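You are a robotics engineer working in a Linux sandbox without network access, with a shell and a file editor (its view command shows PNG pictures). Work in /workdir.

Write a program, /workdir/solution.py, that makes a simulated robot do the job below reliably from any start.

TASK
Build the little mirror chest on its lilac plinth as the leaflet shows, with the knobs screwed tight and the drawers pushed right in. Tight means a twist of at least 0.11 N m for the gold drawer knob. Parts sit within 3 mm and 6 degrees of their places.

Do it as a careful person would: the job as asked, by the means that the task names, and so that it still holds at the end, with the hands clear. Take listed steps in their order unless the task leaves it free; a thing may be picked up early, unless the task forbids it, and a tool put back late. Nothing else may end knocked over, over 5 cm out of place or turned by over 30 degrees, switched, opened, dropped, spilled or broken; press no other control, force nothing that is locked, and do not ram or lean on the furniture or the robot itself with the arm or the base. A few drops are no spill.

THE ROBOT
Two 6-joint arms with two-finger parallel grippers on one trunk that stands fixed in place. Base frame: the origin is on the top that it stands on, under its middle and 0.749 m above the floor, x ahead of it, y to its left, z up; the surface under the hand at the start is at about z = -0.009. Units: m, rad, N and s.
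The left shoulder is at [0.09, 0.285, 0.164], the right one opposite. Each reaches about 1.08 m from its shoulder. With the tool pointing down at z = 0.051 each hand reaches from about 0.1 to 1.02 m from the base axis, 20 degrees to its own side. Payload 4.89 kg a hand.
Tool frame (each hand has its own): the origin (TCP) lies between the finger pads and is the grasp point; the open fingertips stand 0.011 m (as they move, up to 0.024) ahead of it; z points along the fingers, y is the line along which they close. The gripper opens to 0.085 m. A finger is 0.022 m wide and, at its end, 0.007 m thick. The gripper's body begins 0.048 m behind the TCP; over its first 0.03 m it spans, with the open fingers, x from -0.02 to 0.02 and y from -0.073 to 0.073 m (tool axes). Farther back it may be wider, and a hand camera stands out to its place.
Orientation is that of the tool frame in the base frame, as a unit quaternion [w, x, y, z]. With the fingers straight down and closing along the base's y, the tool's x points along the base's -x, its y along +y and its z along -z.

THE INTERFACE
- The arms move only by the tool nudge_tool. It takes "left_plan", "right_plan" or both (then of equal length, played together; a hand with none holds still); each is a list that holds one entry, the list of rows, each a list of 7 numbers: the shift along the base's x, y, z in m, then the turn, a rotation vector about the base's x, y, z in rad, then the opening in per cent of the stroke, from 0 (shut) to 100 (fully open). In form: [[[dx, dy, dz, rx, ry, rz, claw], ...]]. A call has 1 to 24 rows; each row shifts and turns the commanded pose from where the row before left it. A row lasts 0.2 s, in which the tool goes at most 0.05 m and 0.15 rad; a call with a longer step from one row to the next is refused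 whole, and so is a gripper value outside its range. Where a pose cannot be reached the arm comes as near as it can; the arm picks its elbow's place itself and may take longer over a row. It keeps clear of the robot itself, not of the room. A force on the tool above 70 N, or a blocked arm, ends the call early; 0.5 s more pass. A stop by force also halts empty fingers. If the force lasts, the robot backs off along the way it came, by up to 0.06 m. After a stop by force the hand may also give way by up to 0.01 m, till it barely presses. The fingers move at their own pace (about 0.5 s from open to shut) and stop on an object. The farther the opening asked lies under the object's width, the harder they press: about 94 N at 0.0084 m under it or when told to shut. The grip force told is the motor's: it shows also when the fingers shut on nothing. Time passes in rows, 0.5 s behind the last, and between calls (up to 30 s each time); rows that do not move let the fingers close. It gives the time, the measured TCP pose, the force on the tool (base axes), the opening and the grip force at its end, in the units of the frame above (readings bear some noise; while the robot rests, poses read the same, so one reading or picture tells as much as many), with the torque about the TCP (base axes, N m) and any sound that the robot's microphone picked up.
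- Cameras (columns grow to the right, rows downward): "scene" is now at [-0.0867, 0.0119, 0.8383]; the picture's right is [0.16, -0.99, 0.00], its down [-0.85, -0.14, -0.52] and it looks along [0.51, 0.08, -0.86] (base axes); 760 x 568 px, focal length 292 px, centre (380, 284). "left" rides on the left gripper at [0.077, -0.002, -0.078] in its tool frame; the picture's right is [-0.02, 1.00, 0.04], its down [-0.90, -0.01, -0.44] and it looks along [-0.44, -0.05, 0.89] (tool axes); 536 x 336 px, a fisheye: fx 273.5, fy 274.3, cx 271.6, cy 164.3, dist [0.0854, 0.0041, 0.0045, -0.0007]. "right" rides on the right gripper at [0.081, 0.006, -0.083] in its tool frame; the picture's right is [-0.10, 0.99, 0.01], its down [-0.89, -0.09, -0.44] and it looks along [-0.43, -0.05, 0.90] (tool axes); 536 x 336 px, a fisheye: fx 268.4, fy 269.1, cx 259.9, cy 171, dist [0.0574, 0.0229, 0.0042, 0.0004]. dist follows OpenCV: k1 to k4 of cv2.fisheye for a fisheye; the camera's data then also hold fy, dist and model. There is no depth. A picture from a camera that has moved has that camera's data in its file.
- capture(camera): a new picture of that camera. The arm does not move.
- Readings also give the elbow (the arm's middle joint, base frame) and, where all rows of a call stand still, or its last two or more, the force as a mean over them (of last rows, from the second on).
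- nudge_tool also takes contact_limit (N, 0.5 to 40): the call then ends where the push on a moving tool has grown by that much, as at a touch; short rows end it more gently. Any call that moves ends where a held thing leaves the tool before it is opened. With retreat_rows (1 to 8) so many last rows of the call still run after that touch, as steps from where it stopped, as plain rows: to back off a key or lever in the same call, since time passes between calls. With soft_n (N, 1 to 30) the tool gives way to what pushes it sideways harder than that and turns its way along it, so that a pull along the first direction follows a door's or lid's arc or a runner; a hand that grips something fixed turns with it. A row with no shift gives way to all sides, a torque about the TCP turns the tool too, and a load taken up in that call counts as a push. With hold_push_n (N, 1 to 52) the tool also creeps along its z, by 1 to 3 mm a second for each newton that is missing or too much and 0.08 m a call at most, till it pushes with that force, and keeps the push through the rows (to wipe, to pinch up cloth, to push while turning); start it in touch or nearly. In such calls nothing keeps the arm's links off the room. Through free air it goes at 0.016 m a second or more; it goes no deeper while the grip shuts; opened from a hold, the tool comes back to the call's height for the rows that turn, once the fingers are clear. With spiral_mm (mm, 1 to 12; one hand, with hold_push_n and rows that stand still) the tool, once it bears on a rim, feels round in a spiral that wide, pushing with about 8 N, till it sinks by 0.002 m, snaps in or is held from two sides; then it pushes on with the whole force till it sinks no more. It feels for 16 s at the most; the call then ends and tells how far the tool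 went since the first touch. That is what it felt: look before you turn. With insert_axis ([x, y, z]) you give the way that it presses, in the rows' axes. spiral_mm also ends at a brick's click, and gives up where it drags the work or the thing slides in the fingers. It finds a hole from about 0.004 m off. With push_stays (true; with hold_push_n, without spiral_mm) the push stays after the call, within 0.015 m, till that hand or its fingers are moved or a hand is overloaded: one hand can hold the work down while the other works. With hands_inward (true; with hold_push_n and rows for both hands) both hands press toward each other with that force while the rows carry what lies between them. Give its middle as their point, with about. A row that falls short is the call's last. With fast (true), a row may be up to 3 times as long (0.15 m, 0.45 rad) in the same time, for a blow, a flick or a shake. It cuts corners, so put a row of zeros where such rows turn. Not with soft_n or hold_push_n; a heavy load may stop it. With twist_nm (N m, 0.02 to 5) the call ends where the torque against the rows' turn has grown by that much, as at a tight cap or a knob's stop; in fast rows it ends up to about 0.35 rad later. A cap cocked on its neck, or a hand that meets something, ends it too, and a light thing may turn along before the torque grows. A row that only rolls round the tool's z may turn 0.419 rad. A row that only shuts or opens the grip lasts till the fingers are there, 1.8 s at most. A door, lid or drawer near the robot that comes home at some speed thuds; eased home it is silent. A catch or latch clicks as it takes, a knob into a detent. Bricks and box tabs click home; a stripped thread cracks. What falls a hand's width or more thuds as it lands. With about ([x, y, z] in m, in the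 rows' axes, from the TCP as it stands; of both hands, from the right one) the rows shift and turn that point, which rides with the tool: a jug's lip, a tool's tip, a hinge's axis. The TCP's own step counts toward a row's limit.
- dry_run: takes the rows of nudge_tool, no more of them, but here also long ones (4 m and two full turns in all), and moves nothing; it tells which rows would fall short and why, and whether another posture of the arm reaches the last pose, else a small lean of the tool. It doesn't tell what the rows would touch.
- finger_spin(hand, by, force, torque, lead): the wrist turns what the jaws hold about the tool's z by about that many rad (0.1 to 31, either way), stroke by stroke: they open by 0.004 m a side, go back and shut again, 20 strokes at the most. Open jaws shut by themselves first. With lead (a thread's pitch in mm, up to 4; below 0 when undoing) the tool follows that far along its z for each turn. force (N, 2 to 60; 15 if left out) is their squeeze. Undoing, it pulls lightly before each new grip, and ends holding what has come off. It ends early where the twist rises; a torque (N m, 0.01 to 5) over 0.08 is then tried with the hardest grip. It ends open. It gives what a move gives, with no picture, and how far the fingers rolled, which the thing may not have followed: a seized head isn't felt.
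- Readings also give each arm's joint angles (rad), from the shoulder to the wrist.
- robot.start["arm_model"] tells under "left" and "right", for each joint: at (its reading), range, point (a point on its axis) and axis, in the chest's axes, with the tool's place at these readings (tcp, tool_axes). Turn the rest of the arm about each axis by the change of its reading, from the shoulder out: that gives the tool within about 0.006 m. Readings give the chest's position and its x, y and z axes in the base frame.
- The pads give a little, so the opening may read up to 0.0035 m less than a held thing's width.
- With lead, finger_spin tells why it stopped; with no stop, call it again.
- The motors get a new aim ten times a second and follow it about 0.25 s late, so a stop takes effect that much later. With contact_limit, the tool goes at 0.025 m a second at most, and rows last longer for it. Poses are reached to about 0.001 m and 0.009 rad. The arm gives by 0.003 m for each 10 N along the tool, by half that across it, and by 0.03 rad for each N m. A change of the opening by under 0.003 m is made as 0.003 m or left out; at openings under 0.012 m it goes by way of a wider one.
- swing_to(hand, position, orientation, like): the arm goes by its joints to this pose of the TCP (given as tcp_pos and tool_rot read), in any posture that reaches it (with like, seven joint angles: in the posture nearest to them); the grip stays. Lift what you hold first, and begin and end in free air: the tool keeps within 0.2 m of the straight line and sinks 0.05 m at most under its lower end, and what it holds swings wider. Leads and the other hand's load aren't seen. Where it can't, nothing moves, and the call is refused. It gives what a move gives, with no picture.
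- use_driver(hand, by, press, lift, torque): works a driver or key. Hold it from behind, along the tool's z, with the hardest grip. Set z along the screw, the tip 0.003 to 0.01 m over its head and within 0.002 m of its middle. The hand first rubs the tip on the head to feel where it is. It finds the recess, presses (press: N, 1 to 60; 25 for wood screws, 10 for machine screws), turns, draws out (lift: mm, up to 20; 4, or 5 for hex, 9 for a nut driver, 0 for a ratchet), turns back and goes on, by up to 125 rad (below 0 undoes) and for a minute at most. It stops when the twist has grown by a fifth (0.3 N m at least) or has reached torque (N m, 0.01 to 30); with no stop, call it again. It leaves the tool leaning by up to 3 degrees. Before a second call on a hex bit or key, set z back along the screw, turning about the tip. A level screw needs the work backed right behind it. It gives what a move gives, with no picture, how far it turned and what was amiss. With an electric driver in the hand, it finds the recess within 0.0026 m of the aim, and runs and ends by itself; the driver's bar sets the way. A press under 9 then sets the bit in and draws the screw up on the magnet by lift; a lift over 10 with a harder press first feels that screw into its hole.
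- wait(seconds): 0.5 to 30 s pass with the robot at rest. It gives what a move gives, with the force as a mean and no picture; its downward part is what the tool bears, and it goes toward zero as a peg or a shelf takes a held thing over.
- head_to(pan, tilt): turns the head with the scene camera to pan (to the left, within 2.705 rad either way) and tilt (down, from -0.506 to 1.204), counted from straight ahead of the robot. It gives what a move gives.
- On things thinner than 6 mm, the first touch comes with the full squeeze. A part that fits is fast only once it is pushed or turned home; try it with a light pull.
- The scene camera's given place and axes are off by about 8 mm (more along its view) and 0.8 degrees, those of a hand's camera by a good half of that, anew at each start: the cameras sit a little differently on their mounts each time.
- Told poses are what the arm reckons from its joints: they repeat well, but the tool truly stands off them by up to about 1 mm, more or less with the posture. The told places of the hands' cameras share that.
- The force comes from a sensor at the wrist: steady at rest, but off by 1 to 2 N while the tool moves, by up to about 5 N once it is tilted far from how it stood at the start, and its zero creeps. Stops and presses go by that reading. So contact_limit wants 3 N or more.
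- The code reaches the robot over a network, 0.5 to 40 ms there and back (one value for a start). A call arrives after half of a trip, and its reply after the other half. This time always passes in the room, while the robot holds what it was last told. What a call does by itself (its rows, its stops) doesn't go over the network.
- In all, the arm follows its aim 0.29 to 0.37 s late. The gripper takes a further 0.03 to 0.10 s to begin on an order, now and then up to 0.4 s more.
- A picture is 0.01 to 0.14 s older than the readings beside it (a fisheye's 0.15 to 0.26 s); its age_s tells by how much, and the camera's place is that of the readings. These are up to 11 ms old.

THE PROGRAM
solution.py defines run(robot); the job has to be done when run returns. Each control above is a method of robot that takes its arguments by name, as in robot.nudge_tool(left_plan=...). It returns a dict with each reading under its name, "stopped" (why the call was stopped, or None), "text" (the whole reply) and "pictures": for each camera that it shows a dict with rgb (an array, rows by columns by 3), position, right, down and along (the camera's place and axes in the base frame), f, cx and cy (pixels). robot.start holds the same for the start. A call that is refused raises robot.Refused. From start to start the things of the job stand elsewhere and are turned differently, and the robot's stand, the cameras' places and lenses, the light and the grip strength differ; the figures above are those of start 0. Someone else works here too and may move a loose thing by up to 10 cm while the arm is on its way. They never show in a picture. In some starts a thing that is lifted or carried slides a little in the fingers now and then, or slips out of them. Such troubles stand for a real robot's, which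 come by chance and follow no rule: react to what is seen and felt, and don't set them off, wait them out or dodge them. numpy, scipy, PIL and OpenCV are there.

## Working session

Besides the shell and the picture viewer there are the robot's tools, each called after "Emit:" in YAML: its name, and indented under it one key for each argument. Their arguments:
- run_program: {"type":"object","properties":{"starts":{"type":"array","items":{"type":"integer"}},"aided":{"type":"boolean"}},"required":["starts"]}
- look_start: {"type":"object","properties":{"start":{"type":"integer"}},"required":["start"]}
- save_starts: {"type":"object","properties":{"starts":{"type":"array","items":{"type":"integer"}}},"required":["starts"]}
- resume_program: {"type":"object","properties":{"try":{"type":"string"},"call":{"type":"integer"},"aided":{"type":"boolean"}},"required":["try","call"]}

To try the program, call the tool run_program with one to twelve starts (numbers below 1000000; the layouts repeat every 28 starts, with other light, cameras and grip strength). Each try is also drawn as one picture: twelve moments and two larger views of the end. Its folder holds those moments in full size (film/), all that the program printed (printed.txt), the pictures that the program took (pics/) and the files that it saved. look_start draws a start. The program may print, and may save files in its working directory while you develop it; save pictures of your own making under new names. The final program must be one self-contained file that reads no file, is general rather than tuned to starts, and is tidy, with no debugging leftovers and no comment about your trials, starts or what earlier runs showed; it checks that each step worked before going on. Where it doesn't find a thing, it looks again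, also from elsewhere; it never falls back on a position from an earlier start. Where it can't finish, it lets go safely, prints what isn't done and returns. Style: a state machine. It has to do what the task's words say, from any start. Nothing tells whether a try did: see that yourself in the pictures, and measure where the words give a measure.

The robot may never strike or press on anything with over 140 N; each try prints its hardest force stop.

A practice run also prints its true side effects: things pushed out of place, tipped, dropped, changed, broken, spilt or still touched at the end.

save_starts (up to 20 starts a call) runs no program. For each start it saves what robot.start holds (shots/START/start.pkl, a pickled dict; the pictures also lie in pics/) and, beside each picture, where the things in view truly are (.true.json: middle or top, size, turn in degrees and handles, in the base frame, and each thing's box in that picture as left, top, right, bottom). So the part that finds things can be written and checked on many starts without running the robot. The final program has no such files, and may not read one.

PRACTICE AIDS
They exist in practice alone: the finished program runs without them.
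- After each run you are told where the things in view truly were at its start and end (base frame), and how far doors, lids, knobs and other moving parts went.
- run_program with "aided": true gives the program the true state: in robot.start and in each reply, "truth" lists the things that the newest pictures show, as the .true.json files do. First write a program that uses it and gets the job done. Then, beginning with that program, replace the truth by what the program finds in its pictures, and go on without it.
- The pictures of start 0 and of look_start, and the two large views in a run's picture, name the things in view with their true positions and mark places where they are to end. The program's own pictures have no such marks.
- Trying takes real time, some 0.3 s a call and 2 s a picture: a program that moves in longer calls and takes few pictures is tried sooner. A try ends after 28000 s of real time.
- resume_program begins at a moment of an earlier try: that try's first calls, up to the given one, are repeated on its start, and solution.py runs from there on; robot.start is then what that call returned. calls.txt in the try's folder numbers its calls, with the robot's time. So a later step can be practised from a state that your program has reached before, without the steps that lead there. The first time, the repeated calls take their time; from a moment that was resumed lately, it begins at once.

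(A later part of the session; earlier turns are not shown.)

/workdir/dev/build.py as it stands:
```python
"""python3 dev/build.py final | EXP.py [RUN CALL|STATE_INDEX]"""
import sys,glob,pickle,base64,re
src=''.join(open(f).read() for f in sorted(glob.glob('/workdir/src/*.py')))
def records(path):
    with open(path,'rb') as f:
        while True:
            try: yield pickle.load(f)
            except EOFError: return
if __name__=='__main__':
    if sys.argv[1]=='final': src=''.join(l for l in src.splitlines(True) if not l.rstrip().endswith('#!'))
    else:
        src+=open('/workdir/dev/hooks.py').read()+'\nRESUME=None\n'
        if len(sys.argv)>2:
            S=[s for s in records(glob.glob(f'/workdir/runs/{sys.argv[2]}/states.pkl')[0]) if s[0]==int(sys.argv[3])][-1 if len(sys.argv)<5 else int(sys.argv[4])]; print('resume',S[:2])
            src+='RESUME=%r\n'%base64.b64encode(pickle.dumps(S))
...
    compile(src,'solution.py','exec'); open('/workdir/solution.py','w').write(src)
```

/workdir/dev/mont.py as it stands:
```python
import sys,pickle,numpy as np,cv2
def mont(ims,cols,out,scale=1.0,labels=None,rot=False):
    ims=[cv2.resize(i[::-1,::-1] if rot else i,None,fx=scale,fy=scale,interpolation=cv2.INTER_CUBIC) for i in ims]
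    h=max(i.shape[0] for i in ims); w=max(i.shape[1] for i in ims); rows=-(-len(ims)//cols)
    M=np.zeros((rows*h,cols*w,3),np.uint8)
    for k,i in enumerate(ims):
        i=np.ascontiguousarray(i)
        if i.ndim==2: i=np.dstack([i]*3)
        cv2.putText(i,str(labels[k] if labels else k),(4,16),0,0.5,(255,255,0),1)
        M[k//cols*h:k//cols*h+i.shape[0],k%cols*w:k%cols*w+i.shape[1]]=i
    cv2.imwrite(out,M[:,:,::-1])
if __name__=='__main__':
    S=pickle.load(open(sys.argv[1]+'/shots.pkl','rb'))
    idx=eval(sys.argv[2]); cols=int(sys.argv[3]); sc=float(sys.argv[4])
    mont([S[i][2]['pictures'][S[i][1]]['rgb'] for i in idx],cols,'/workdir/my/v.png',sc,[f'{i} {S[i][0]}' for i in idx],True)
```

```bash
cd /workdir && cat src/j_skills.py; cat dev/hooks.py dev/fakes.sh
```

```text
# ------------------------------------------------------------------ handling the parts

class Handling:
    """Carries out a plan: takes a part, and sets it down again."""

    def __init__(self, lookout, plan):
        self.lookout, self.desk, self.chest = lookout, lookout.desk, lookout.chest
        self.plan, self.arm, self.part, self.place = plan, plan.arm, plan.part, plan.place
        self.span = plan.grip.width * plan.part.scale

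    def look(self):
        return self.lookout.eyes.look(self.arm.side)

    def hover(self):
        """Bring the open hand before the part; gives the view from there."""
        plan, arm = self.plan, self.arm
        self.desk.make_way(arm, backed([plan.pick, plan.goal @ inverse(plan.hold)], (0, HOVER)))
        arm.opening = self.span + PICK_GAP
        self.desk.travel(arm, plan.pick @ pose(-EZ * HOVER))
        return self.look()

    def pinch(self, tool):
        arm = self.arm
        arm.settle(tool @ pose(-EZ * HOVER * 0.7))
        if arm.glide(tool, 0.12, contact_limit=8):
            raise Trouble(f"the fingers met something on their way to the {self.part.kind.name}")
        arm.settle(tool)
        arm.grip(0)
        note("  grip", mm(arm.width), mm(self.span), r1(arm.force))  #!
        if not -4 * MM < arm.width - self.span < 2 * MM:
            raise Trouble(f"the {self.part.kind.name} is not between the fingers")

    def take(self):
        """Lift the part; tells False if it has moved, so that the plan is out of date."""
        plan, arm, part = self.plan, self.arm, self.part
        part.pose = plan.pick @ plan.hold
        self.lookout.see_part(part, [self.hover()], slack(3, 3, 1, 0.7), slack(14, 14, 1, 0.7))
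        distance, angle = apart(plan.pick, part.pose @ inverse(plan.hold))
        if distance > 6 * MM or angle > 10 * DEG:
            return False
        self.plan = plan._replace(pick=part.pose @ inverse(plan.hold))
        self.pinch(self.plan.pick)
        arm.load, arm.hold, arm.span = part, plan.hold, arm.width
        arm.follow(arm.line(arm.aim, pose(EZ * 0.02) @ arm.aim, 0.2))
        return True

    def let_go(self):
        self.arm.load = None
        self.arm.grip(self.span + RELEASE_GAP)
        self.arm.back_off()

    def set_down(self, goal):
        arm = self.arm
        self.desk.travel(arm, pose(EZ * 0.04) @ goal @ inverse(arm.hold))
        arm.settle(pose(EZ * 0.02) @ goal @ inverse(arm.hold))
        arm.glide(pose(-EZ * 0.03) @ arm.aim, 0.045, contact_limit=4)
        note("  set down", rel(goal, self.part.pose))  #!
        self.part.pose = goal
        self.let_go()
        self.lookout.see_part(self.part, [self.look()], slack(3, 3, 1, 0.7), slack(14, 14, 1, 0.7))

    def deliver(self):
        self.set_down(self.plan.goal)

    def put_back(self):
        self.set_down(self.plan.pick @ self.plan.hold)

    def break_off(self):
        """Get the hand clear after a step has failed."""
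        if self.arm.lost_load:
            self.lookout.forget(self.arm.load)
            self.arm.load = None
        if not self.arm.load and self.desk.clearance(self.arm, self.arm.tool, self.arm.width)[0] < 0.02:
            self.arm.grip(max(self.arm.opening, self.arm.width + RELEASE_GAP))
            self.arm.back_off()


class Dragging(Handling):
    """Slides the plinth across the desk by its long wall."""

    def deliver(self):
        chest, arm, tool = self.chest, self.arm, inverse(self.plan.hold)
        self.lookout.see_chest([self.hover()])
        self.pinch(chest.plinth.pose @ tool)
        stopped = arm.play(arm.line(chest.plinth.pose, self.plan.goal, 0.3) @ tool, contact_limit=15)
        move_all(chest.things, arm.tool @ inverse(chest.plinth.pose @ tool))
        self.let_go()
        self.lookout.see_chest([self.look()])
        if stopped:
            raise Trouble("the plinth did not slide freely")


class Pushing(Handling):
    """Pushes a drawer home. Once it is there, the whole chest slides on a little."""

    def tool_at(self, out):
        return self.chest.goal(self.place) @ pose(EZ * out) @ inverse(self.plan.hold)

    def deliver(self):
        arm, out = self.arm, self.chest.standing_out(self.place)
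        self.desk.make_way(arm, [self.tool_at(0), self.tool_at(0.05)])
        arm.opening = self.plan.grip.width
        self.desk.travel(arm, self.tool_at(out + 0.025))
        self.lookout.see_chest([self.look()], but=self.place.part)
        arm.settle(self.tool_at(out + 6 * MM))
        arm.glide(self.tool_at(-2.5 * MM), 0.06, contact_limit=12)
        arm.glide(self.tool_at(8 * MM))
        self.place.part.pose = self.chest.goal(self.place)
        arm.back_off()


class Fitting(Handling):
    """Fits a part into its place, and tries again a little to the side if it does not go in."""

    OFFSETS = np.array([(0, 0), (0, 0.8), (0, -0.8), (0.9, 0), (-0.9, 0), (1.7, 0.4), (-1.7, -0.4)]) * MM

    def __init__(self, lookout, plan):
        super().__init__(lookout, plan)
        self.depth = self.part.kind.depth * self.part.scale
        self.lead, self.views = 4 * MM + self.depth / 10, []

    @property
    def goal(self):
        return self.chest.goal(self.place)

    @property
    def left(self):
        """How far the part still has to go."""
        return (inverse(self.goal) @ self.part.pose)[2, 3]

    def tool_at(self, out, up=0.0):
        return self.goal @ pose((0, up, out)) @ inverse(self.arm.hold)

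    def measure(self):
        """See how the part sits in the fingers, and where the chest stands."""
        self.views.append(self.look())
        self.lookout.see_load(self.arm, self.views[-1])
        self.lookout.see_chest(self.views)

    def size_up(self, tools):
        """Measure from each of the poses, and see how the parts sit that are to take this one."""
        self.views = []
        for tool in tools[:-1]:
            if self.desk.reach(self.arm, tool):
                self.measure()
        self.desk.travel(self.arm, tools[-1])
        self.measure()
        for host in self.chest.mouths(self.place)[1]:
            if host is not self.chest.plinth:
                start = host.pose  #!
                fit([host], self.views, self.desk.things, slack(0.7, 0.7, 0.3))
                note("  host", rel(start, host.pose))  #!

    def line_up(self, offset):
        """Bring the part's tips before the mouths of its seat, as near as the motors' resolution allows."""
        arm, part, axes = self.arm, self.part, self.goal[:3, :3]
        targets = self.chest.mouths(self.place)[0] + axes @ [*offset, self.lead]
        for _ in range(4):
            points, exact = part.to_world(part.kind.tips), step_between(part.pose, self.goal)[3:]
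            turns = (np.round(exact / Arm.RESOLUTION[3:]) + list(itertools.product((-1, 0, 1), repeat=3))) * Arm.RESOLUTION[3:]
            misses = targets - apply(turned(turns, arm.tool[:3, 3]), points)
            shifts = np.round(misses.mean(1) / Arm.RESOLUTION[:3]) * Arm.RESOLUTION[:3]
            errors = np.abs((misses - shifts[:, None]) @ axes * [1, 1, 0.25]).max((1, 2))
            k = np.argmin(errors + 0.008 * norm(turns - exact))
            if np.abs((targets - points) @ axes * [1, 1, 0.25]).max() < max(0.3 * MM, errors[k] + 0.1 * MM):
                break
            arm.nudge(np.r_[shifts[k], turns[k]])
        note("  lined up", _, mm(offset), mm((part.to_world(part.kind.tips) - targets)[[0, -1]] @ axes))  #!

    def push(self, out, limit):
        """Move the part straight on till it is that far out of its place, or bears on something."""
        self.arm.rest()
        self.arm.glide(pose(self.goal[:3, 2] * (out - self.left)) @ self.arm.aim, 0.045, contact_limit=limit)
        note("  pushed", rel(self.goal, self.part.pose), r1(self.arm.force))  #!

    def draw_out(self):
        self.arm.settle(pose(self.goal[:3, 2] * max(0.0, self.depth + self.lead - self.left)) @ self.arm.aim)

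    def deliver(self):
        self.approach()
        for offset in self.OFFSETS:
            if self.attempt(offset):
                return self.finish()
            self.draw_out()
            self.views = []
        raise Trouble(f"the {self.part.kind.name} does not go into its place")

    def finish(self):
        self.place.part = self.part
        self.let_go()

    def break_off(self):
        super().break_off()
        if self.arm.load and apart(self.goal @ pose(EZ * self.left), self.part.pose)[0] < 0.01:
            self.draw_out()


class Seating(Fitting):
    """Lowers a part into its slots or onto its pegs."""

    @property
    def entered(self):
        return self.left < max(0.4 * self.depth, self.depth - 8 * MM)

    def approach(self):
        asides = (0.09, -0.09, 0) if self.part.kind.name == "top" else (0,)
        self.size_up([self.tool_at(self.depth + 0.05) @ pose(EY * aside) for aside in asides])
        self.arm.settle(self.tool_at(self.depth + 0.03))
        if self.arm.glide(self.tool_at(self.depth + self.lead + MM), 0.12, contact_limit=5):
            raise Trouble(f"the {self.part.kind.name} met something above its place")

    def attempt(self, offset):
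        self.measure()
        self.line_up(offset)
        self.push(-2 * MM, 5)
        if not self.entered:
            self.push(-3 * MM, 9)
        firm = not any(host.shape is POST for host in self.chest.mouths(self.place)[1])
        if firm and not self.entered:
            self.arm.play([self.arm.aim] * 3, hold_push_n=15, spiral_mm=3)
            note("  spiral", rel(self.goal, self.part.pose), r1(self.arm.force))  #!
            self.push(-2 * MM, 5)
        if self.entered and self.left > 1.5 * MM:
            self.push(-2 * MM, 8)
        return self.entered

    def finish(self):
        super().finish()
        self.part.pose = self.goal


class Sliding(Fitting):
    """Slides a drawer into its bay, as far as the fingers can follow."""

    FLOAT = 2 * MM

    def approach(self):
        self.size_up([self.tool_at(self.depth + 0.02, 0.04)])
        self.arm.settle(self.tool_at(self.depth + 0.015, self.FLOAT))

    def attempt(self, offset):
        """The chest is light: a drawer that misses pushes it along, which only a look can tell."""
        self.measure()
        self.line_up(1.5 * offset[::-1] + (0, self.FLOAT))
        self.push(self.depth - 12 * MM, 4)
        self.lookout.see_chest([self.look()])
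        if self.left > self.depth - 6 * MM:
            return False
        self.push(self.part.kind.short, 5)
        return self.left < self.depth - 0.03

    def finish(self):
        left = self.left
        super().finish()
        self.part.pose = self.goal @ pose(EZ * left)


class Screwing(Fitting):
    """Screws a knob onto its drawer while the other hand holds the chest down.

    The hand is too bulky to lie along the stud, so it slants and swings round it, stroke by stroke.
    """

    TIGHT, MOST_TWIST, MOST_TURN = 0.16, 0.6, 40

    def __init__(self, lookout, plan):
        super().__init__(lookout, plan)
        self.helper, self.strokes, self.stud = self.desk.other(self.arm), None, None

    def swing(self, start, end, out):
        """The tool's way between two points of the stroke (0 to 1), with the knob that far out."""
        shares = np.linspace(start, end, 2 + int(abs(end - start) * self.strokes.swing / 0.12))
        return swung(self.stud, self.arm.hold, self.strokes.first + shares * self.strokes.swing, out)

    def tool_in_stroke(self, where, out):
        return self.swing(where, where, out)[0]

    def wrench(self):
        """The force and the torque on the tool, in the stud's frame."""
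        arm = self.arm
        torque = arm.reading("moment") + np.cross(arm.tool[:3, 3] - self.stud[:3, 3], arm.force)
        return (np.array([arm.force, torque]) @ self.stud[:3, :3]).ravel()

    def feel(self, axis, steps, force):
        """Creep against an axis of the stud till that force is felt; tells whether it was."""
        self.arm.rest()
        idle = self.wrench()
        for _ in range(steps):
            self.arm.play([pose(-self.stud[:3, axis] * MM) @ self.arm.aim] * 3)
            note("   feel", axis, rel(self.stud, self.arm.tool @ self.arm.hold)[:3], r1(self.wrench() - idle)[:3])  #!
            if (self.wrench() - idle)[axis] > force:
                return True
        return False

    def plan_strokes(self):
        self.stud = self.goal
        self.strokes = strokes(self.desk.without(self.part), self.chest, self.arm, self.goal, self.arm.hold)
        note("  strokes", r1(np.array(self.strokes[:3]) / DEG))  #!
        if self.strokes.swing < 15 * DEG:
            raise Trouble("there is no room to turn the knob")

    def approach(self):
        helper = self.helper
        self.size_up([self.tool_at(0.045)])
        self.plan_strokes()
        helper.opening = 0.0
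        self.desk.travel(helper, pose(EZ * 0.03) @ self.strokes.pressing)
        helper.settle(pose(EZ * 4 * MM) @ self.strokes.pressing)
        idle, helper.busy = helper.force, True
        helper.play([helper.aim] * 10, hold_push_n=28, push_stays=True)
        note("  pressing", r1(helper.force - idle), rel(self.strokes.pressing, helper.tool))  #!
        if (helper.force - idle)[2] < 15:
            raise Trouble("the chest could not be held down")
        self.size_up([self.tool_in_stroke(0.5, KNOB_STANDOFF)])
        self.arm.follow(self.swing(0.5, 1, KNOB_STANDOFF))

    def attempt(self, offset):
        """Start the thread. If it has caught, the drawer follows a pull and then bears the knob."""
        arm, mouth = self.arm, self.chest.mouths(self.place)[0][0]
        self.stud = self.goal @ pose(np.r_[apply(inverse(self.goal), mouth)[:2] + 1.3 * offset, 0])
        arm.follow(self.swing(1, 0, 0.016))
        arm.settle(self.tool_in_stroke(0, self.depth + 2 * MM))
        self.feel(2, 9, 5)
        out = (inverse(self.stud) @ arm.aim @ arm.hold)[2, 3]
        arm.follow(self.swing(0, 1, out))
        arm.glide(self.tool_in_stroke(1, self.depth + 5 * MM), 0.1)
        caught = self.feel(1, 3, 3)
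        arm.glide(self.tool_in_stroke(1, self.depth + 5 * MM))
        return caught

    def stroke(self):
        """Take a new grip and turn the knob on; gives the twist that it bore."""
        arm = self.arm
        arm.arrive(self.swing(self.progress, 0, KNOB_OUT))
        arm.grip(arm.span - 3.5 * MM)
        stopped = arm.play([*self.swing(0, 1, KNOB_OUT)[1:], *self.swing(1, 1, KNOB_OUT)], twist_nm=self.MOST_TWIST)
        loaded = self.wrench()
        arm.grip(arm.span + RELEASE_GAP)
        note("   stroke", stopped, r1(self.progress, 2), r1(loaded - self.wrench(), 2))  #!
        return self.MOST_TWIST if stopped else (loaded - self.wrench())[5]

    @property
    def progress(self):
        """Where in the stroke the tool stands."""
        x, y = (inverse(self.stud) @ self.arm.aim @ self.arm.hold)[:2, 0]
        return (np.arctan2(-y, x) - self.strokes.first) / self.strokes.swing

    def finish(self):
        arm = self.arm
        arm.glide(self.tool_in_stroke(1, self.depth - MM), 0.1)
        self.place.part, arm.load, self.part.pose = self.part, None, self.stud
        arm.grip(arm.span + RELEASE_GAP)
        twists = [0.0]
        while min(twists[-2:]) < self.TIGHT and len(twists) * self.strokes.swing < self.MOST_TURN:
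            twists.append(self.stroke())
        self.place.fault = None if max(twists[-4:]) > 0.11 else "is not tight"
        arm.grip(arm.span - 3.5 * MM)
        self.feel(2, 6, 3)
        self.break_off()

    def break_off(self):
        super().break_off()
        if self.helper.busy:
            self.helper.busy = False
            self.helper.back_off()


# ---- development hooks
import pickle,time,io,base64,zlib,traceback,os
np.set_printoptions(suppress=True,linewidth=220,legacy="1.25")
_G=globals(); _S=dict(calls=0,n=0,link=None)
def _names(): return {**{k:v for k,v in _G.items() if isinstance(v,(type,Shape))and not k.startswith('_') and k!='Rotation'},**{'kind '+k:v for k,v in KINDS.items()}}
def _dump(b):
    ids={id(v):k for k,v in _names().items()}; ids[id(b.link.robot)]='robot'; f=io.BytesIO()
    class P(pickle.Pickler):
        def persistent_id(s,o): return ids.get(id(o)) or ('none' if isinstance(o,View) else None)
    r=b.link.readings; b.link.readings={k:v for k,v in r.items() if k not in('pictures',)}
    P(f).dump(b); b.link.readings=r; return zlib.compress(f.getvalue())
def _load(data,robot):
    N={**_names(),'robot':robot,'none':None}
    class U(pickle.Unpickler):
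        def persistent_load(s,k): return N[k]
    return U(io.BytesIO(zlib.decompress(data))).load()
def mm(v,d=1): return np.round(np.asarray(v,float)*1000,d).tolist()
def r1(v,d=1): return np.round(np.asarray(v,float),d).tolist()
def rel(a,b):
    s=step_between(pose(),inverse(a)@b); return mm(s[:3])+r1(s[3:]/DEG)
def note(*a):
    with open('log.txt','a') as f: print('%5.0f #%d'%(_S['link'].readings['time'] if _S['link'] else 0,_S['calls']),*[round(float(x),2) if isinstance(x,(float,np.floating)) else x for x in a],file=f)
def said(r): return ' | '.join(l for l in r.get('text','').split('\n') if l.strip() and not l.startswith(('time','left_','right_','chest','head','left joints','right joints','taken')))
_call=Link.call
def _counted(self,control,**k):
    _S['link']=self; _S['calls']+=1; r=_call(self,control,**k); t=said(r)
    if t: note('   said:',t.replace('the force on the tool changed by as much as was asked','TOUCH').replace("; the commanded pose now lies on the row's line, as far along as the tool got",'')[:300])
    return r
Link.call=_counted
_look=Eyes.look
def _kept(self,name):
    v=_look(self,name); os.makedirs('.',exist_ok=True); v.number=_S['calls']
    with open('shots.pkl','ab') as f:
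        P=dict(v.picture); P['rgb']=cv2.imencode('.png',np.asarray(P['rgb']))[1]
        pickle.dump((v.number,name,{**{k:x for k,x in self.link.readings.items() if k not in('pictures','arm_model','text')},'pictures':{name:P}},_dump(_S['b']) if 'b' in _S else None),f)
    return v
Eyes.look=_kept
def checkpoint(b,state):
    _S.update(b=b,state=state); note('==',state)
    with open('states.pkl','ab') as f: pickle.dump((_S['calls'],state,_dump(b)),f)
def restore(robot):
    calls,state,data=pickle.loads(base64.b64decode(RESUME)); b=_load(data,robot); _S.update(calls=calls,b=b,link=b.link); b.link.readings.update(robot.start); return b,state
TRUE={'short':'short wall','long':'long wall','chest top':'top','floral':'drawer','post':'post','pane':'pane','rail':'rail','knob':'knob'}
def true_pose(t): return pose([*t['centre'][:2],t['foot_top_z'][0]])@turned(EZ*t['yaw']*DEG)
def why(d,arm,T,width,**k):
    q,m=arm.linkage.solve(T[None]); c=d.clearance(arm,T,width,**k)[0]
    if m[0]<=0: return 'reach %s'%r1(q[0],2)
    gaps,things,beside=Desk.last; names=['desk','desk-wrist']+[n+x for n in [getattr(getattr(t,'kind',0),'name','rack/plinth') for t in things]+['pole','plateL','plateR','corner','leaflet']+['hand2']*bool(beside) for x in('','-arm')]+['hand-self','hand-other','arm-other','wrist-self']
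    i=int(np.argmin([g.min() for g in gaps])); return '%s[%d] %.0f'%(names[i],gaps[i].argmin(),c*1000) if c<.03 else 'ok'
def no_way(d,arm,goal):
    w=max(arm.width,arm.opening); load=arm.load and arm.load.placed(arm.hold); o=d.other(arm)
    for n,T in(('from',arm.aim),('to',goal)):
        note('no way',arm.side,n,mm(T[:3,3],0),r1(T[:3,2]),[why(d,arm,d.lifted(T,h,w,load),w,load=load) for h in(-1,.012,.06,.135)],'| beside',why(d,arm,T,w,load=load,beside=o.hand),len(d.refuges(arm,T)))
    note('no way: other can go',[d.route(o,p,arm.hand) is not None for p in d.refuges(arm,[goal,arm.aim])[:4]],o.busy)
#!/bin/bash
# run the stand-in on several starts, two at a time
cd /workdir; python3 dev/build.py dev
echo "$@" | tr ' ' '\n' | xargs -P2 -I{} sh -c 'python3 dev/fake.py {} > /tmp/f{}.txt 2>&1'
for s in "$@"; do echo "$(tail -1 /tmp/f$s.txt) | $(grep -h ' plan ' runs/fake$s/log.txt | awk '$4=="Handling"{printf "%s ",$5} $4=="Dragging"{printf "DRAG "}') | $(head -n -1 /tmp/f$s.txt | uniq -c | cut -c7-62 | tr '\n' ';')"; done
```

```bash
cd /workdir && cat dev/fake.py dev/load.py dev/top.py dev/build.py; (dev/fakes.sh 22 12 39 > /tmp/fk.txt 2>&1 &) ; sleep 3; ls -la solution.py
```

```text
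"""Kinematic stand-in for the robot: python3 dev/fake.py START..."""
import os; os.environ['OMP_NUM_THREADS']='1'
import pickle,json,sys,glob,runpy,os,numpy as np
from scipy.spatial.transform import Rotation
def truth_of(s):
    T=[]
    for f in sorted(glob.glob(f'/workdir/shots/{s}/pics/*.true.json'))[::-1]:
        for t in json.load(open(f))['things']:
            if not any(t['name']==u['name'] and t['centre']==u['centre'] for u in T): T.append(t)
    return T
class Fake:
    class Refused(Exception): pass
    def __init__(s,start,G):
        s.start=pickle.load(open(f'/workdir/shots/{start}/start.pkl','rb')); s.start['truth']=truth_of(start); s.r=dict(s.start); s.G=G; s.calls=0; s.pics=0
        s.L={h:G['Linkage'](s.start['arm_model'][h],s.start['chest position']) for h in('left','right')}
    def out(s): s.calls+=1; return {k:v for k,v in s.r.items() if k not in('pictures','arm_model')}
    def nudge_tool(s,**k):
        for h in s.L:
            for row in k.get(h+'_plan',[[]])[0]:
                assert len(k[h+'_plan'][0])<=24 and np.linalg.norm(row[:3])<=.05 and np.linalg.norm(row[3:6])<=.15,row
                s.r[h+'_tcp_pos']=np.array(s.r[h+'_tcp_pos'])+row[:3]; R=Rotation.from_rotvec(row[3:6])*Rotation.from_quat(np.roll(s.r[h+'_tool_rot'],-1)); s.r[h+'_tool_rot']=np.roll(R.as_quat(),1)
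                q,m=s.L[h].solve(s.G['pose'](s.r[h+'_tcp_pos'],R.as_matrix())[None]); q=np.insert(q[0],2,0)
                assert m[0]>-.05 and np.abs(q-s.r[h+'_joint angles']).max()<.8,(m,q)
                s.r[h+'_joint angles']=q; s.r[h+'_grip_width']=max(row[6]*.000853,min(s.floor(h),s.r[h+'_grip_width'])); s.r[h+'_wrist_force']=[0,0,k.get('hold_push_n',0)]; s.r['time']+=.2
        s.r['time']+=.5; return s.out()
    def wait(s,seconds): s.r['time']+=seconds; return s.out()
    def head_to(s,**k): return s.out()
    def capture(s,camera): s.pics+=1; return dict(pictures={camera:s.start['pictures'][camera]},stopped=None)
def stubs(G,f,start):
    from types import SimpleNamespace as N
    g=N(**G); T=truth_of(start); t=[t for t in T if 'plinth' in t['name']][0]; sc=t['size'][0]/.21
    things=[g.Thing(g.PLINTH,g.true_pose(t),sc)]+[g.Part(g.KINDS[n],g.true_pose(t),sc) for t in T for k,n in g.TRUE.items() if k in t['name']]
    by={p.kind.name:p for p in things[1:]}; lw=by['long wall']; side=np.sign(lw.to_own(by['short wall'].middle)[1]); W,P=g.RACKS
    things+=[g.Thing(W,lw.at(0,side*54.7,-5)@g.turned(g.EZ*np.pi*(side<0)),sc),g.Thing(P,by['pane'].at(0,0,-5),sc)]
    rng=np.random.default_rng(int(start))
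    while sum(t.shape is g.KNOB for t in things)<3:
        k=g.Part(g.KINDS['knob'],g.pose((rng.uniform(.2,.42),rng.uniform(-.3,0),things[0].pose[2,3])),sc)
        if not g.overlaps(k,things,-.035): things.append(k)
    def sightings(models,views,desk,*a):
        for t in things:
            if t.shape is models[0].shape and not g.overlaps(t,[o for o in desk.things if o.shape is t.shape],0): yield [t.placed(t.pose)]
    G.update(sightings=sightings,fit=lambda *a,**k:np.ones(50),edge_support=lambda *a:np.ones(50),colour_share=lambda *a:1.,calibrate=lambda p,v:setattr(p,'pose',things[0].pose) or np.zeros(len(v)),likely_spots=lambda *a:[things[0].pose],best_views=lambda t,v,*a:v[:1],seen_share=lambda *a:1.)
    room=G['find_room']; e=g.Eyes(g.Link(f),[g.Arm(g.Link(f),s) for s in g.SIDES]); v=e.view('scene'); G['find_room']=lambda view,h:room(v,h)
    def floor(h):
        j=G['_S']['b'].job
        return j.span if j and j.arm.side==h and G['_S'].get('state') in('FETCH','DELIVER','RECOVER') else 0
    f.floor=floor; n=[0]
    def wrench(s): n[0]+=1; return np.r_[0,n[0]*2.,n[0]*2.,0,0,.3*(s.arm.opening<s.arm.span)]
    g.Screwing.wrench=wrench; g.Eyes.look=G['_look']
if __name__=='__main__':
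    import time,traceback
    for st in sys.argv[1:]:
        d=f'/workdir/runs/fake{st}'; os.system(f'rm -rf {d}; mkdir -p {d}'); os.chdir(d); G={}; exec(compile(open('/workdir/solution.py').read(),'/workdir/solution.py','exec'),G); t0=time.time()
        f=Fake(st,G)
        try: stubs(G,f,st); G['run'](f)
        except Exception: print(traceback.format_exc(-3))
        print('start',st,'t',round(f.r['time']),'calls',f.calls,'pics',f.pics,'cpu',round(time.time()-t0))
"""exec solution.py (dev build) and give access to saved states/shots"""
import os,sys; os.environ['OMP_NUM_THREADS']='1'; sys.path.insert(0,'/workdir/dev'); os.chdir('/workdir')
import glob
from build import records
from mont import mont
from fake import Fake,truth_of
exec(compile(''.join(open(f).read() for f in sorted(glob.glob('/workdir/src/*.py'))+['/workdir/dev/hooks.py']+[f'/workdir/dev/{x}' for x in os.environ.get('EXTRA','').split(',') if x]),'sol','exec'))
note=lambda *a:print(*[round(float(x),2) if isinstance(x,(float,np.floating)) else x for x in a])
def rundir(run): return glob.glob(f'/workdir/runs/{run}')[0]
def state(run,calls): return _load([s for s in records(rundir(run)+'/states.pkl') if s[0]<=calls][-1][2],None)
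def shots(run): return {r[0]:r for r in records(rundir(run)+'/shots.pkl')}
def view_of(rec,after=None):
    """the view, and the builder as it was when the picture was taken (or at record `after`)"""
    n,name,r,data=rec; b=_load((after or rec)[3],None); P=dict(r['pictures'][name]); P['rgb']=cv2.imdecode(P['rgb'],1); b.link.readings.update(r,pictures={name:P})
    v=b.lookout.eyes.view(name); v.number=n; return v,b
def draw(view,things,others=(),k=2,box=None):
    x0,y0,w,h=box or (0,0,*view.image.shape[1::-1]); im=cv2.resize(np.asarray(view.picture['rgb'])[y0:y0+h,x0:x0+w],None,fx=k,fy=k,interpolation=cv2.INTER_CUBIC)
    for t in things:
        for u in view.edges(t,list(dict.fromkeys([*things,*others])),1).pixels-[x0,y0]: cv2.circle(im,tuple(int(x) for x in np.round(((u+.5)*k-.5)*8)),6,(0,255,0),-1,cv2.LINE_AA,3)
    return im
if __name__=='__main__':
    S=shots(sys.argv[1]); idx=eval(sys.argv[2])
    mont([cv2.imdecode(S[i][2]['pictures'][S[i][1]]['rgb'],1) for i in idx],int(sys.argv[3]),'my/v.png',float(sys.argv[4]),list(idx),True)
"""top view of the desk model: python3 dev/top.py RUN:CALL ... -> my/v.png"""
from load import *
import load
def topview(b,k=620,label=''):
    im=np.full((int(.9*k),int(1.3*k),3),255,np.uint8); P=lambda p:np.round(np.c_[(.7-p[...,1].ravel())*k,(.8-p[...,0].ravel())*k]).astype(np.int32)
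    for t in b.desk.fixtures+b.desk.things:
        for m,h,f in zip(t.shape.middles,t.shape.halves,t.shape.full):
            if f: cv2.polylines(im,[cv2.convexHull(P(t.to_world(m+h*CORNERS)))],True,(0,0,0) if t in b.desk.things else (150,150,150),1,cv2.LINE_AA)
        if t.shape in (DRAWER,PLINTH) and t.pose[2,2]>.9: cv2.arrowedLine(im,*map(tuple,P(np.array([t.at()[:3,3],t.at(0,45 if t.shape is DRAWER else -90)[:3,3]]))),(255,0,0),1,cv2.LINE_AA)
    if b.site: cv2.polylines(im,[cv2.convexHull(P(apply(b.site.pose,Site.FOOT)))],True,(0,160,0),1,cv2.LINE_AA)
    for a in b.desk.arms: cv2.circle(im,tuple(P(a.tool[:3,3])[0]),5,(0,0,255),-1)
    cv2.putText(im,label,(5,20),0,.7,(200,0,0),2); return im
if __name__=='__main__':
    mont([topview(state(a.split(':')[0],int((a+':9999').split(':')[1])),430,a) for a in sys.argv[1:]],3,'my/v.png',1)
"""python3 dev/build.py final | EXP.py [RUN CALL|STATE_INDEX]"""
import sys,glob,pickle,base64,re
src=''.join(open(f).read() for f in sorted(glob.glob('/workdir/src/*.py')))
def records(path):
    with open(path,'rb') as f:
        while True:
            try: yield pickle.load(f)
            except EOFError: return
if __name__=='__main__':
    if sys.argv[1]=='final': src=''.join(l for l in src.splitlines(True) if not l.rstrip().endswith('#!'))
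    else:
        src+=open('/workdir/dev/hooks.py').read()+'\nRESUME=None\n'
        if len(sys.argv)>2:
            S=[s for s in records(glob.glob(f'/workdir/runs/{sys.argv[2]}/states.pkl')[0]) if s[0]==int(sys.argv[3])][-1 if len(sys.argv)<5 else int(sys.argv[4])]; print('resume',S[:2])
            src+='RESUME=%r\n'%base64.b64encode(pickle.dumps(S))
        src+=''.join(open('/workdir/dev/'+f).read() for f in sys.argv[1].split(',') if f!='dev')
        if len(sys.argv)>2 and sys.argv[1]=='dev': src+='def run(robot):\n    b,state=restore(robot); b.run(State[state])\n'
    compile(src,'solution.py','exec'); open('/workdir/solution.py','w').write(src)
-rw-r--r-- 1 agent agent 117031 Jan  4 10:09 solution.py
```

Emit:
run_program:
  starts: [23,4,13]

```text
start 23: the program ran to its end; ended at 812 s after 508 calls; force stops 0; side effects: none; picture: runs/023_start23/film.png
truly, at the start (base frame, m): lilac chest plinth middle [0.295, 0.048, 0.005], turned -19.0 degrees; short chest wall middle [0.313, 0.401, 0.029], turned 97.0 degrees; short chest wall middle [0.319, 0.349, 0.029], turned 97.0 degrees; short chest wall middle [0.326, 0.297, 0.029], turned 97.0 degrees; short chest wall middle [0.333, 0.245, 0.029], turned 97.0 degrees; long chest wall middle [0.399, 0.333, 0.029], turned 97.0 degrees; lilac chest top middle [0.562, 0.259, 0.01], turned 71.0 degrees; floral chest drawer middle [0.344, -0.111, 0.035], turned 34.0 degrees; floral chest drawer middle [0.366, -0.272, 0.035], turned 66.0 degrees; floral chest drawer middle [0.233, -0.327, 0.035], turned 140.0 degrees; grooved mirror post middle [0.423, -0.114, 0.045], turned 112.0 degrees; grooved mirror post middle [0.465, -0.297, 0.045], turned 100.0 degrees; acrylic mirror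 pane middle [0.444, -0.206, 0.036], turned 103.0 degrees; lilac heart rail middle [0.429, 0.011, 0.017], turned -102.0 degrees; gold drawer knob middle [0.325, -0.179, 0.006], turned -101.0 degrees; gold drawer knob middle [0.206, -0.193, 0.006], turned -89.0 degrees
truly, at the end (base frame, m): lilac chest plinth middle [0.251, 0.107, 0.005], turned 0.0 degrees; short chest wall middle [0.337, 0.102, 0.033], turned 0.0 degrees; short chest wall middle [0.28, 0.103, 0.033], turned 180.0 degrees; short chest wall middle [0.221, 0.103, 0.033], turned 180.0 degrees; short chest wall middle [0.162, 0.103, 0.033], turned 180.0 degrees; long chest wall middle [0.251, 0.142, 0.033], turned 0.0 degrees; lilac chest top middle [0.454, 0.119, 0.032], turned 20.0 degrees; floral chest drawer middle [0.344, -0.111, 0.035], turned 34.0 degrees; floral chest drawer middle [0.366, -0.272, 0.035], turned 66.0 degrees; floral chest drawer middle [0.233, -0.327, 0.035], turned 140.0 degrees; grooved mirror post middle [0.423, -0.114, 0.045], turned 112.0 degrees; grooved mirror post middle [0.465, -0.297, 0.045], turned 100.0 degrees; acrylic mirror pane middle [0.444, -0.206, 0.036], turned 103.0 degrees; lilac heart rail middle [0.429, 0.011, 0.018], turned -102.0 degrees; gold drawer knob middle [0.325, -0.179, 0.006], turned -101.0 degrees; gold drawer knob middle [0.206, -0.193, 0.006], turned -89.0 degrees
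DELIVER: the chest is not where it was
DELIVER: the chest is not where it was
DELIVER: the chest is not where it was
DELIVER: the chest is not where it was
DELIVER: the chest is not where it was
DELIVER: the chest is not where it was
DELIVER: the chest is not where it was
SEARCH: the right arm was stopped on its way: stopped in row 11 (left hand): the held thing left the tool; the commanded pose is now the measured one
SEARCH: not found: top
Not done: a top is not fitted; a drawer is not fitted; a drawer is not fitted; a drawer is not fitted; a knob is not fitted; a knob is not fitted; a knob is not fitted; a post is not fitted; a post is not fitted; a pane is not fitted; a rail is not fitted.

start 4: the program ran to its end; ended at 734 s after 484 calls; force stops 0; side effects: none; picture: runs/023_start4/film.png
truly, at the start (base frame, m): lilac chest plinth middle [0.312, 0.055, 0.006], turned 2.0 degrees; short chest wall middle [0.273, 0.39, 0.03], turned 65.0 degrees; short chest wall middle [0.25, 0.343, 0.03], turned 65.0 degrees; short chest wall middle [0.227, 0.295, 0.03], turned 65.0 degrees; short chest wall middle [0.205, 0.247, 0.03], turned 65.0 degrees; long chest wall middle [0.309, 0.285, 0.03], turned 65.0 degrees; lilac chest top middle [0.564, 0.354, 0.011], turned 172.0 degrees; floral chest drawer middle [0.362, -0.038, 0.036], turned -115.0 degrees; floral chest drawer middle [0.212, -0.244, 0.036], turned -108.0 degrees; floral chest drawer middle [0.271, -0.379, 0.036], turned -68.0 degrees; grooved mirror post middle [0.392, -0.226, 0.046], turned -172.0 degrees; grooved mirror post middle [0.395, -0.416, 0.046], turned 91.0 degrees; acrylic mirror pane middle [0.393, -0.321, 0.037], turned 91.0 degrees; lilac heart rail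 middle [0.165, -0.07, 0.018], turned -115.0 degrees; gold drawer knob middle [0.263, -0.069, 0.007], turned -76.0 degrees; gold drawer knob middle [0.293, -0.309, 0.007], turned 49.0 degrees
truly, at the end (base frame, m): lilac chest plinth middle [0.32, 0.079, 0.006], turned 9.0 degrees; short chest wall middle [0.409, 0.088, 0.034], turned -171.0 degrees; short chest wall middle [0.291, 0.07, 0.034], turned 9.0 degrees; short chest wall middle [0.233, 0.061, 0.034], turned 9.0 degrees; short chest wall middle [0.35, 0.079, 0.034], turned 9.0 degrees; long chest wall middle [0.315, 0.115, 0.034], turned 9.0 degrees; lilac chest top middle [0.57, 0.37, 0.011], turned 144.0 degrees; floral chest drawer middle [0.362, -0.038, 0.036], turned -115.0 degrees; floral chest drawer middle [0.212, -0.244, 0.036], turned -108.0 degrees; floral chest drawer middle [0.271, -0.379, 0.036], turned -68.0 degrees; grooved mirror post middle [0.392, -0.226, 0.046], turned -172.0 degrees; grooved mirror post middle [0.395, -0.416, 0.046], turned 91.0 degrees; acrylic mirror pane middle [0.393, -0.321, 0.037], turned 91.0 degrees; lilac heart rail middle [0.165, -0.07, 0.018], turned -115.0 degrees; gold drawer knob middle [0.263, -0.069, 0.007], turned -76.0 degrees; gold drawer knob middle [0.293, -0.309, 0.007], turned 49.0 degrees
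DELIVER: the chest is not where it was
DELIVER: the chest is not where it was
DELIVER: the chest is not where it was
DELIVER: the chest is not where it was
DELIVER: the chest is not where it was
DELIVER: the chest is not where it was
DELIVER: the chest is not where it was
DELIVER: the chest is not where it was
DELIVER: the chest is not where it was
Not done: a top is not fitted; a drawer is not fitted; a drawer is not fitted; a drawer is not fitted; a knob is not fitted; a knob is not fitted; a knob is not fitted; a post is not fitted; a post is not fitted; a pane is not fitted; a rail is not fitted.

start 13: the program ran to its end; ended at 774 s after 482 calls; force stops 0; side effects: none; picture: runs/023_start13/film.png
truly, at the start (base frame, m): lilac chest plinth middle [0.392, 0.03, 0.006], turned -68.0 degrees; short chest wall middle [0.332, 0.431, 0.03], turned 85.0 degrees; short chest wall middle [0.328, 0.378, 0.03], turned 85.0 degrees; short chest wall middle [0.324, 0.326, 0.03], turned -95.0 degrees; short chest wall middle [0.319, 0.273, 0.03], turned 85.0 degrees; long chest wall middle [0.403, 0.346, 0.03], turned 85.0 degrees; lilac chest top middle [0.575, 0.384, 0.011], turned -31.0 degrees; floral chest drawer middle [0.34, -0.146, 0.037], turned -105.0 degrees; floral chest drawer middle [0.32, -0.242, 0.037], turned -151.0 degrees; floral chest drawer middle [0.267, -0.383, 0.037], turned 80.0 degrees; grooved mirror post middle [0.403, -0.171, 0.046], turned -3.0 degrees; grooved mirror post middle [0.416, -0.359, 0.046], turned 4.0 degrees; acrylic mirror pane middle [0.409, -0.265, 0.037], turned 94.0 degrees; lilac heart rail middle [0.144, 0.21, 0.019], turned 42.0 degrees; gold drawer knob middle [0.224, -0.048, 0.007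], turned -29.0 degrees; gold drawer knob middle [0.181, -0.24, 0.007], turned -117.0 degrees
truly, at the end (base frame, m): lilac chest plinth middle [0.392, 0.032, 0.006], turned -68.0 degrees; short chest wall middle [0.42, -0.052, 0.034], turned 112.0 degrees; short chest wall middle [0.398, 0.003, 0.034], turned 112.0 degrees; short chest wall middle [0.376, 0.058, 0.034], turned -68.0 degrees; short chest wall middle [0.354, 0.113, 0.034], turned 111.0 degrees; long chest wall middle [0.424, 0.045, 0.034], turned -68.0 degrees; lilac chest top middle [0.571, 0.37, 0.011], turned -108.0 degrees; floral chest drawer middle [0.34, -0.146, 0.037], turned -105.0 degrees; floral chest drawer middle [0.32, -0.242, 0.037], turned -151.0 degrees; floral chest drawer middle [0.267, -0.383, 0.037], turned 80.0 degrees; grooved mirror post middle [0.403, -0.171, 0.046], turned -3.0 degrees; grooved mirror post middle [0.416, -0.359, 0.046], turned 4.0 degrees; acrylic mirror pane middle [0.409, -0.265, 0.037], turned 94.0 degrees; lilac heart rail middle [0.144, 0.21, 0.019], turned 42.0 degrees; gold drawer knob middle [0.224, -0.048, 0.007], turned -29.0 degrees; gold drawer knob middle [0.181, -0.24, 0.007], turned -117.0 degrees
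DELIVER: the chest is not where it was
DELIVER: the chest is not where it was
DELIVER: the chest is not where it was
DELIVER: the chest is not where it was
DELIVER: the chest is not where it was
DELIVER: the chest is not where it was
DELIVER: the chest is not where it was
DELIVER: the chest is not where it was
DELIVER: the chest is not where it was
Not done: a top is not fitted; a drawer is not fitted; a drawer is not fitted; a drawer is not fitted; a knob is not fitted; a knob is not fitted; a knob is not fitted; a post is not fitted; a post is not fitted; a pane is not fitted; a rail is not fitted.
```

```bash
cd /workdir && cat /tmp/fk.txt; for s in 23 4 13; do echo "--- $s"; awk '/Seating top/{f=1} f' runs/023_start$s/log.txt | head -24 | cut -c1-170; done
```

```text
start 22 t 307 calls 196 pics 51 cpu 28 | drawer rail DRAG knob knob  | 9 CHOOSE: there is no way to fit the short wall;1 Not done: a short wall is not fitted; a top is not fit;
start 12 t 634 calls 403 pics 92 cpu 83 | DRAG drawer knob rail knob knob knob knob knob knob knob knob  | 9 CHOOSE: there is no way to fit the drawer;1 Not done: a drawer is not fitted; a knob is not fitted;
start 39 t 313 calls 210 pics 56 cpu 50 | knob DRAG drawer rail knob  | 9 CHOOSE: there is no way to fit the top;1 Not done: a top is not fitted; a drawer is not fitted;;
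--- 23
  436 #270 plan Seating top left 3.67 tilt 0.0
  436 #270 == FETCH
  445 #274   part top 0.95 343 0.95 [-0.4, 0.4, 0.4, -0.1, 0.0, 0.0]
  453 #279   grip 22.4 22.5 [-0.7, -0.1, 1.9]
  455 #280 == DELIVER
  459 #283   load 0.92 [-0.5, 0.4, -1.5, 0.4, 0.2, -0.0]
  459 #283   chest 0.81 [0.8, -0.5, 0.4, -0.0, -0.0, 0.5]
  462 #286   load 0.87 [0.1, -0.3, -0.3, -0.1, -0.1, -0.0]
  462 #286   chest 0.44 [0.0, 0.0, 0.0, 0.0, -0.0, -0.0]
  462 #286 TROUBLE the chest is not where it was
  462 #286 == RECOVER
  462 #286 == CHOOSE
  462 #286 == SEARCH
  470 #288    said: the right wrist leant on something, up to 22 N
  474 #293   chest 0.84 [-0.6, 0.3, 0.1, -0.0, 0.0, -0.5]
  474 #293  doubt 0.92
  474 #293 site [-0.0, 0.0, 0.0, -0.0, 0.0, 0.0] 6.77 []
  474 #293 == CHOOSE
  474 #293 == DELIVER
  484 #297   load 0.36 [-0.2, -0.1, -2.8, -0.1, -8.1, -0.1]
  484 #297   chest 0.83 [0.4, -0.4, 0.3, -0.0, -0.0, 0.5]
  488 #300   load 0.38 [-0.1, -0.0, -0.5, -0.1, 0.3, 0.2]
  488 #300   chest 0.5 [-0.2, -0.1, 0.4, -0.0, 0.0, -0.1]
  492 #303   load 0.39 [0.3, 0.1, 0.1, -0.2, -0.1, -0.3]
--- 4
  314 #221 plan Seating top left 3.49 tilt 0.0
  314 #221 == FETCH
  323 #225   part top 0.94 326 0.94 [0.1, 0.6, 0.1, -0.0, 0.1, -0.1]
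  330 #230   grip 22.8 22.7 [-0.6, 0.9, 0.4]
  332 #231 == DELIVER
  339 #235   load 0.88 [0.3, 0.4, 0.6, 0.3, 0.4, -0.2]
  339 #235   chest 0.82 [-0.4, 0.0, 0.0, 0.0, -0.0, 0.2]
  342 #238   load 0.85 [-0.0, -0.2, -0.2, -0.0, 0.0, -0.0]
  342 #238   chest 0.65 [0.1, -0.1, 0.1, 0.0, -0.1, -0.1]
  345 #241   load 0.87 [-0.1, 0.0, 0.1, 0.1, 0.0, 0.1]
  345 #241   chest 0.2 [0.0, 0.0, 0.0, 0.0, 0.0, 0.0]
  345 #241 TROUBLE the chest is not where it was
  345 #241 == RECOVER
  349 #244 == CHOOSE
  349 #244 == SEARCH
  363 #252   chest 0.85 [-0.0, 0.1, -0.0, 0.0, 0.0, -0.1]
  363 #252 site [0.0, 0.0, 0.0, 0.0, -0.0, -0.0] 7.84 []
  363 #252 == CHOOSE
  363 #252 == DELIVER
  377 #257   load 0.82 [-0.1, 0.1, -0.0, -0.1, -0.0, 0.1]
  377 #257   chest 0.8 [-0.1, 0.1, 0.0, 0.0, -0.0, 0.2]
  380 #260   load 0.9 [0.0, 0.1, -0.1, 0.0, -0.0, 0.0]
  380 #260   chest 0.64 [0.1, -0.1, 0.1, -0.0, -0.1, -0.0]
  383 #263   load 0.88 [0.2, -0.1, 0.3, -0.0, 0.0, 0.0]
--- 13
  347 #222 plan Seating top left 3.41 tilt 0.0
  347 #222 == FETCH
  352 #225   part top 0.92 346 0.92 [-0.0, 0.1, -0.1, 0.1, 0.0, -0.1]
  362 #232   grip 22.4 22.6 [-0.9, -0.2, 2.3]
  363 #233 == DELIVER
  368 #236   load 0.93 [-0.1, -0.2, -0.3, 0.2, -0.1, 0.1]
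  368 #236   chest 0.87 [0.4, -0.3, 0.2, -0.0, 0.0, -0.1]
  371 #239   load 0.88 [0.5, -0.0, -0.1, 0.1, -0.0, 0.1]
  371 #239   chest 0.55 [-0.3, 0.4, 0.2, 0.0, 0.0, 0.0]
  374 #242   load 0.92 [-0.3, 0.1, 0.1, -0.1, 0.0, -0.0]
  374 #242   chest 0.17 [0.0, 0.0, 0.0, -0.0, 0.0, -0.0]
  374 #242 TROUBLE the chest is not where it was
  374 #242 == RECOVER
  376 #243 == CHOOSE
  376 #243 == SEARCH
  386 #250   chest 0.87 [-0.1, 0.3, -0.3, 0.0, 0.0, 0.0]
  386 #250 site [0.0, 0.0, 0.0, -0.0, 0.0, 0.0] 7.69 []
  386 #250 == CHOOSE
  386 #250 == DELIVER
  398 #254   load 0.92 [0.2, 0.2, 0.2, 0.0, 0.2, -0.0]
  398 #254   chest 0.88 [0.2, -0.3, 0.1, -0.0, 0.0, -0.1]
  401 #257   load 0.89 [-0.3, -0.2, -0.4, -0.0, 0.0, 0.0]
  401 #257   chest 0.57 [-0.1, 0.3, 0.3, 0.0, 0.0, 0.0]
  404 #260   load 0.92 [0.4, 0.0, 0.1, -0.0, -0.0, -0.1]
```

```bash
cd /workdir && sed -n 284,294p runs/023_start23/calls.txt | cut -c1-200; grep -n "said" runs/023_start*/log.txt | grep -v TOUCH | cut -c1-230 | head -30; python3 dev/load.py 023_start4 "[235,238,241]" 3 1
```

```text
284 461.1 s nudge_tool
285 462.1 s wait
286 462.1 s capture
287 466.5 s nudge_tool
288 470.4 s nudge_tool
289 471.4 s wait
290 471.4 s capture
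291 472.8 s nudge_tool
292 473.8 s wait
293 473.8 s capture
294 480.1 s nudge_tool
runs/023_start13/log.txt:36:  176 #106    said: the left tool went since the first touch: [0.0017, 0.0013, -0.0046]
runs/023_start13/log.txt:58:  236 #138    said: the right tool went since the first touch: [-0.0011, 0.0015, -0.0005]
runs/023_start23/log.txt:107:  345 #222    said: the left tool went since the first touch: [-0.0031, 0.0005, -0.0045]
runs/023_start23/log.txt:118:  376 #236    said: the left tool went since the first touch: [-0.003, 0.0012, -0.0036]
runs/023_start23/log.txt:129:  406 #248    said: the left tool went since the first touch: [-0.0014, 0.0014, -0.004]
runs/023_start23/log.txt:158:  470 #288    said: the right wrist leant on something, up to 22 N
runs/023_start23/log.txt:274:  761 #468    said: the right wrist leant on something, up to 16 N | heard: thud, thud | stopped in row 11 (left hand): the held thing left the tool; the commanded pose is now the measured one
```

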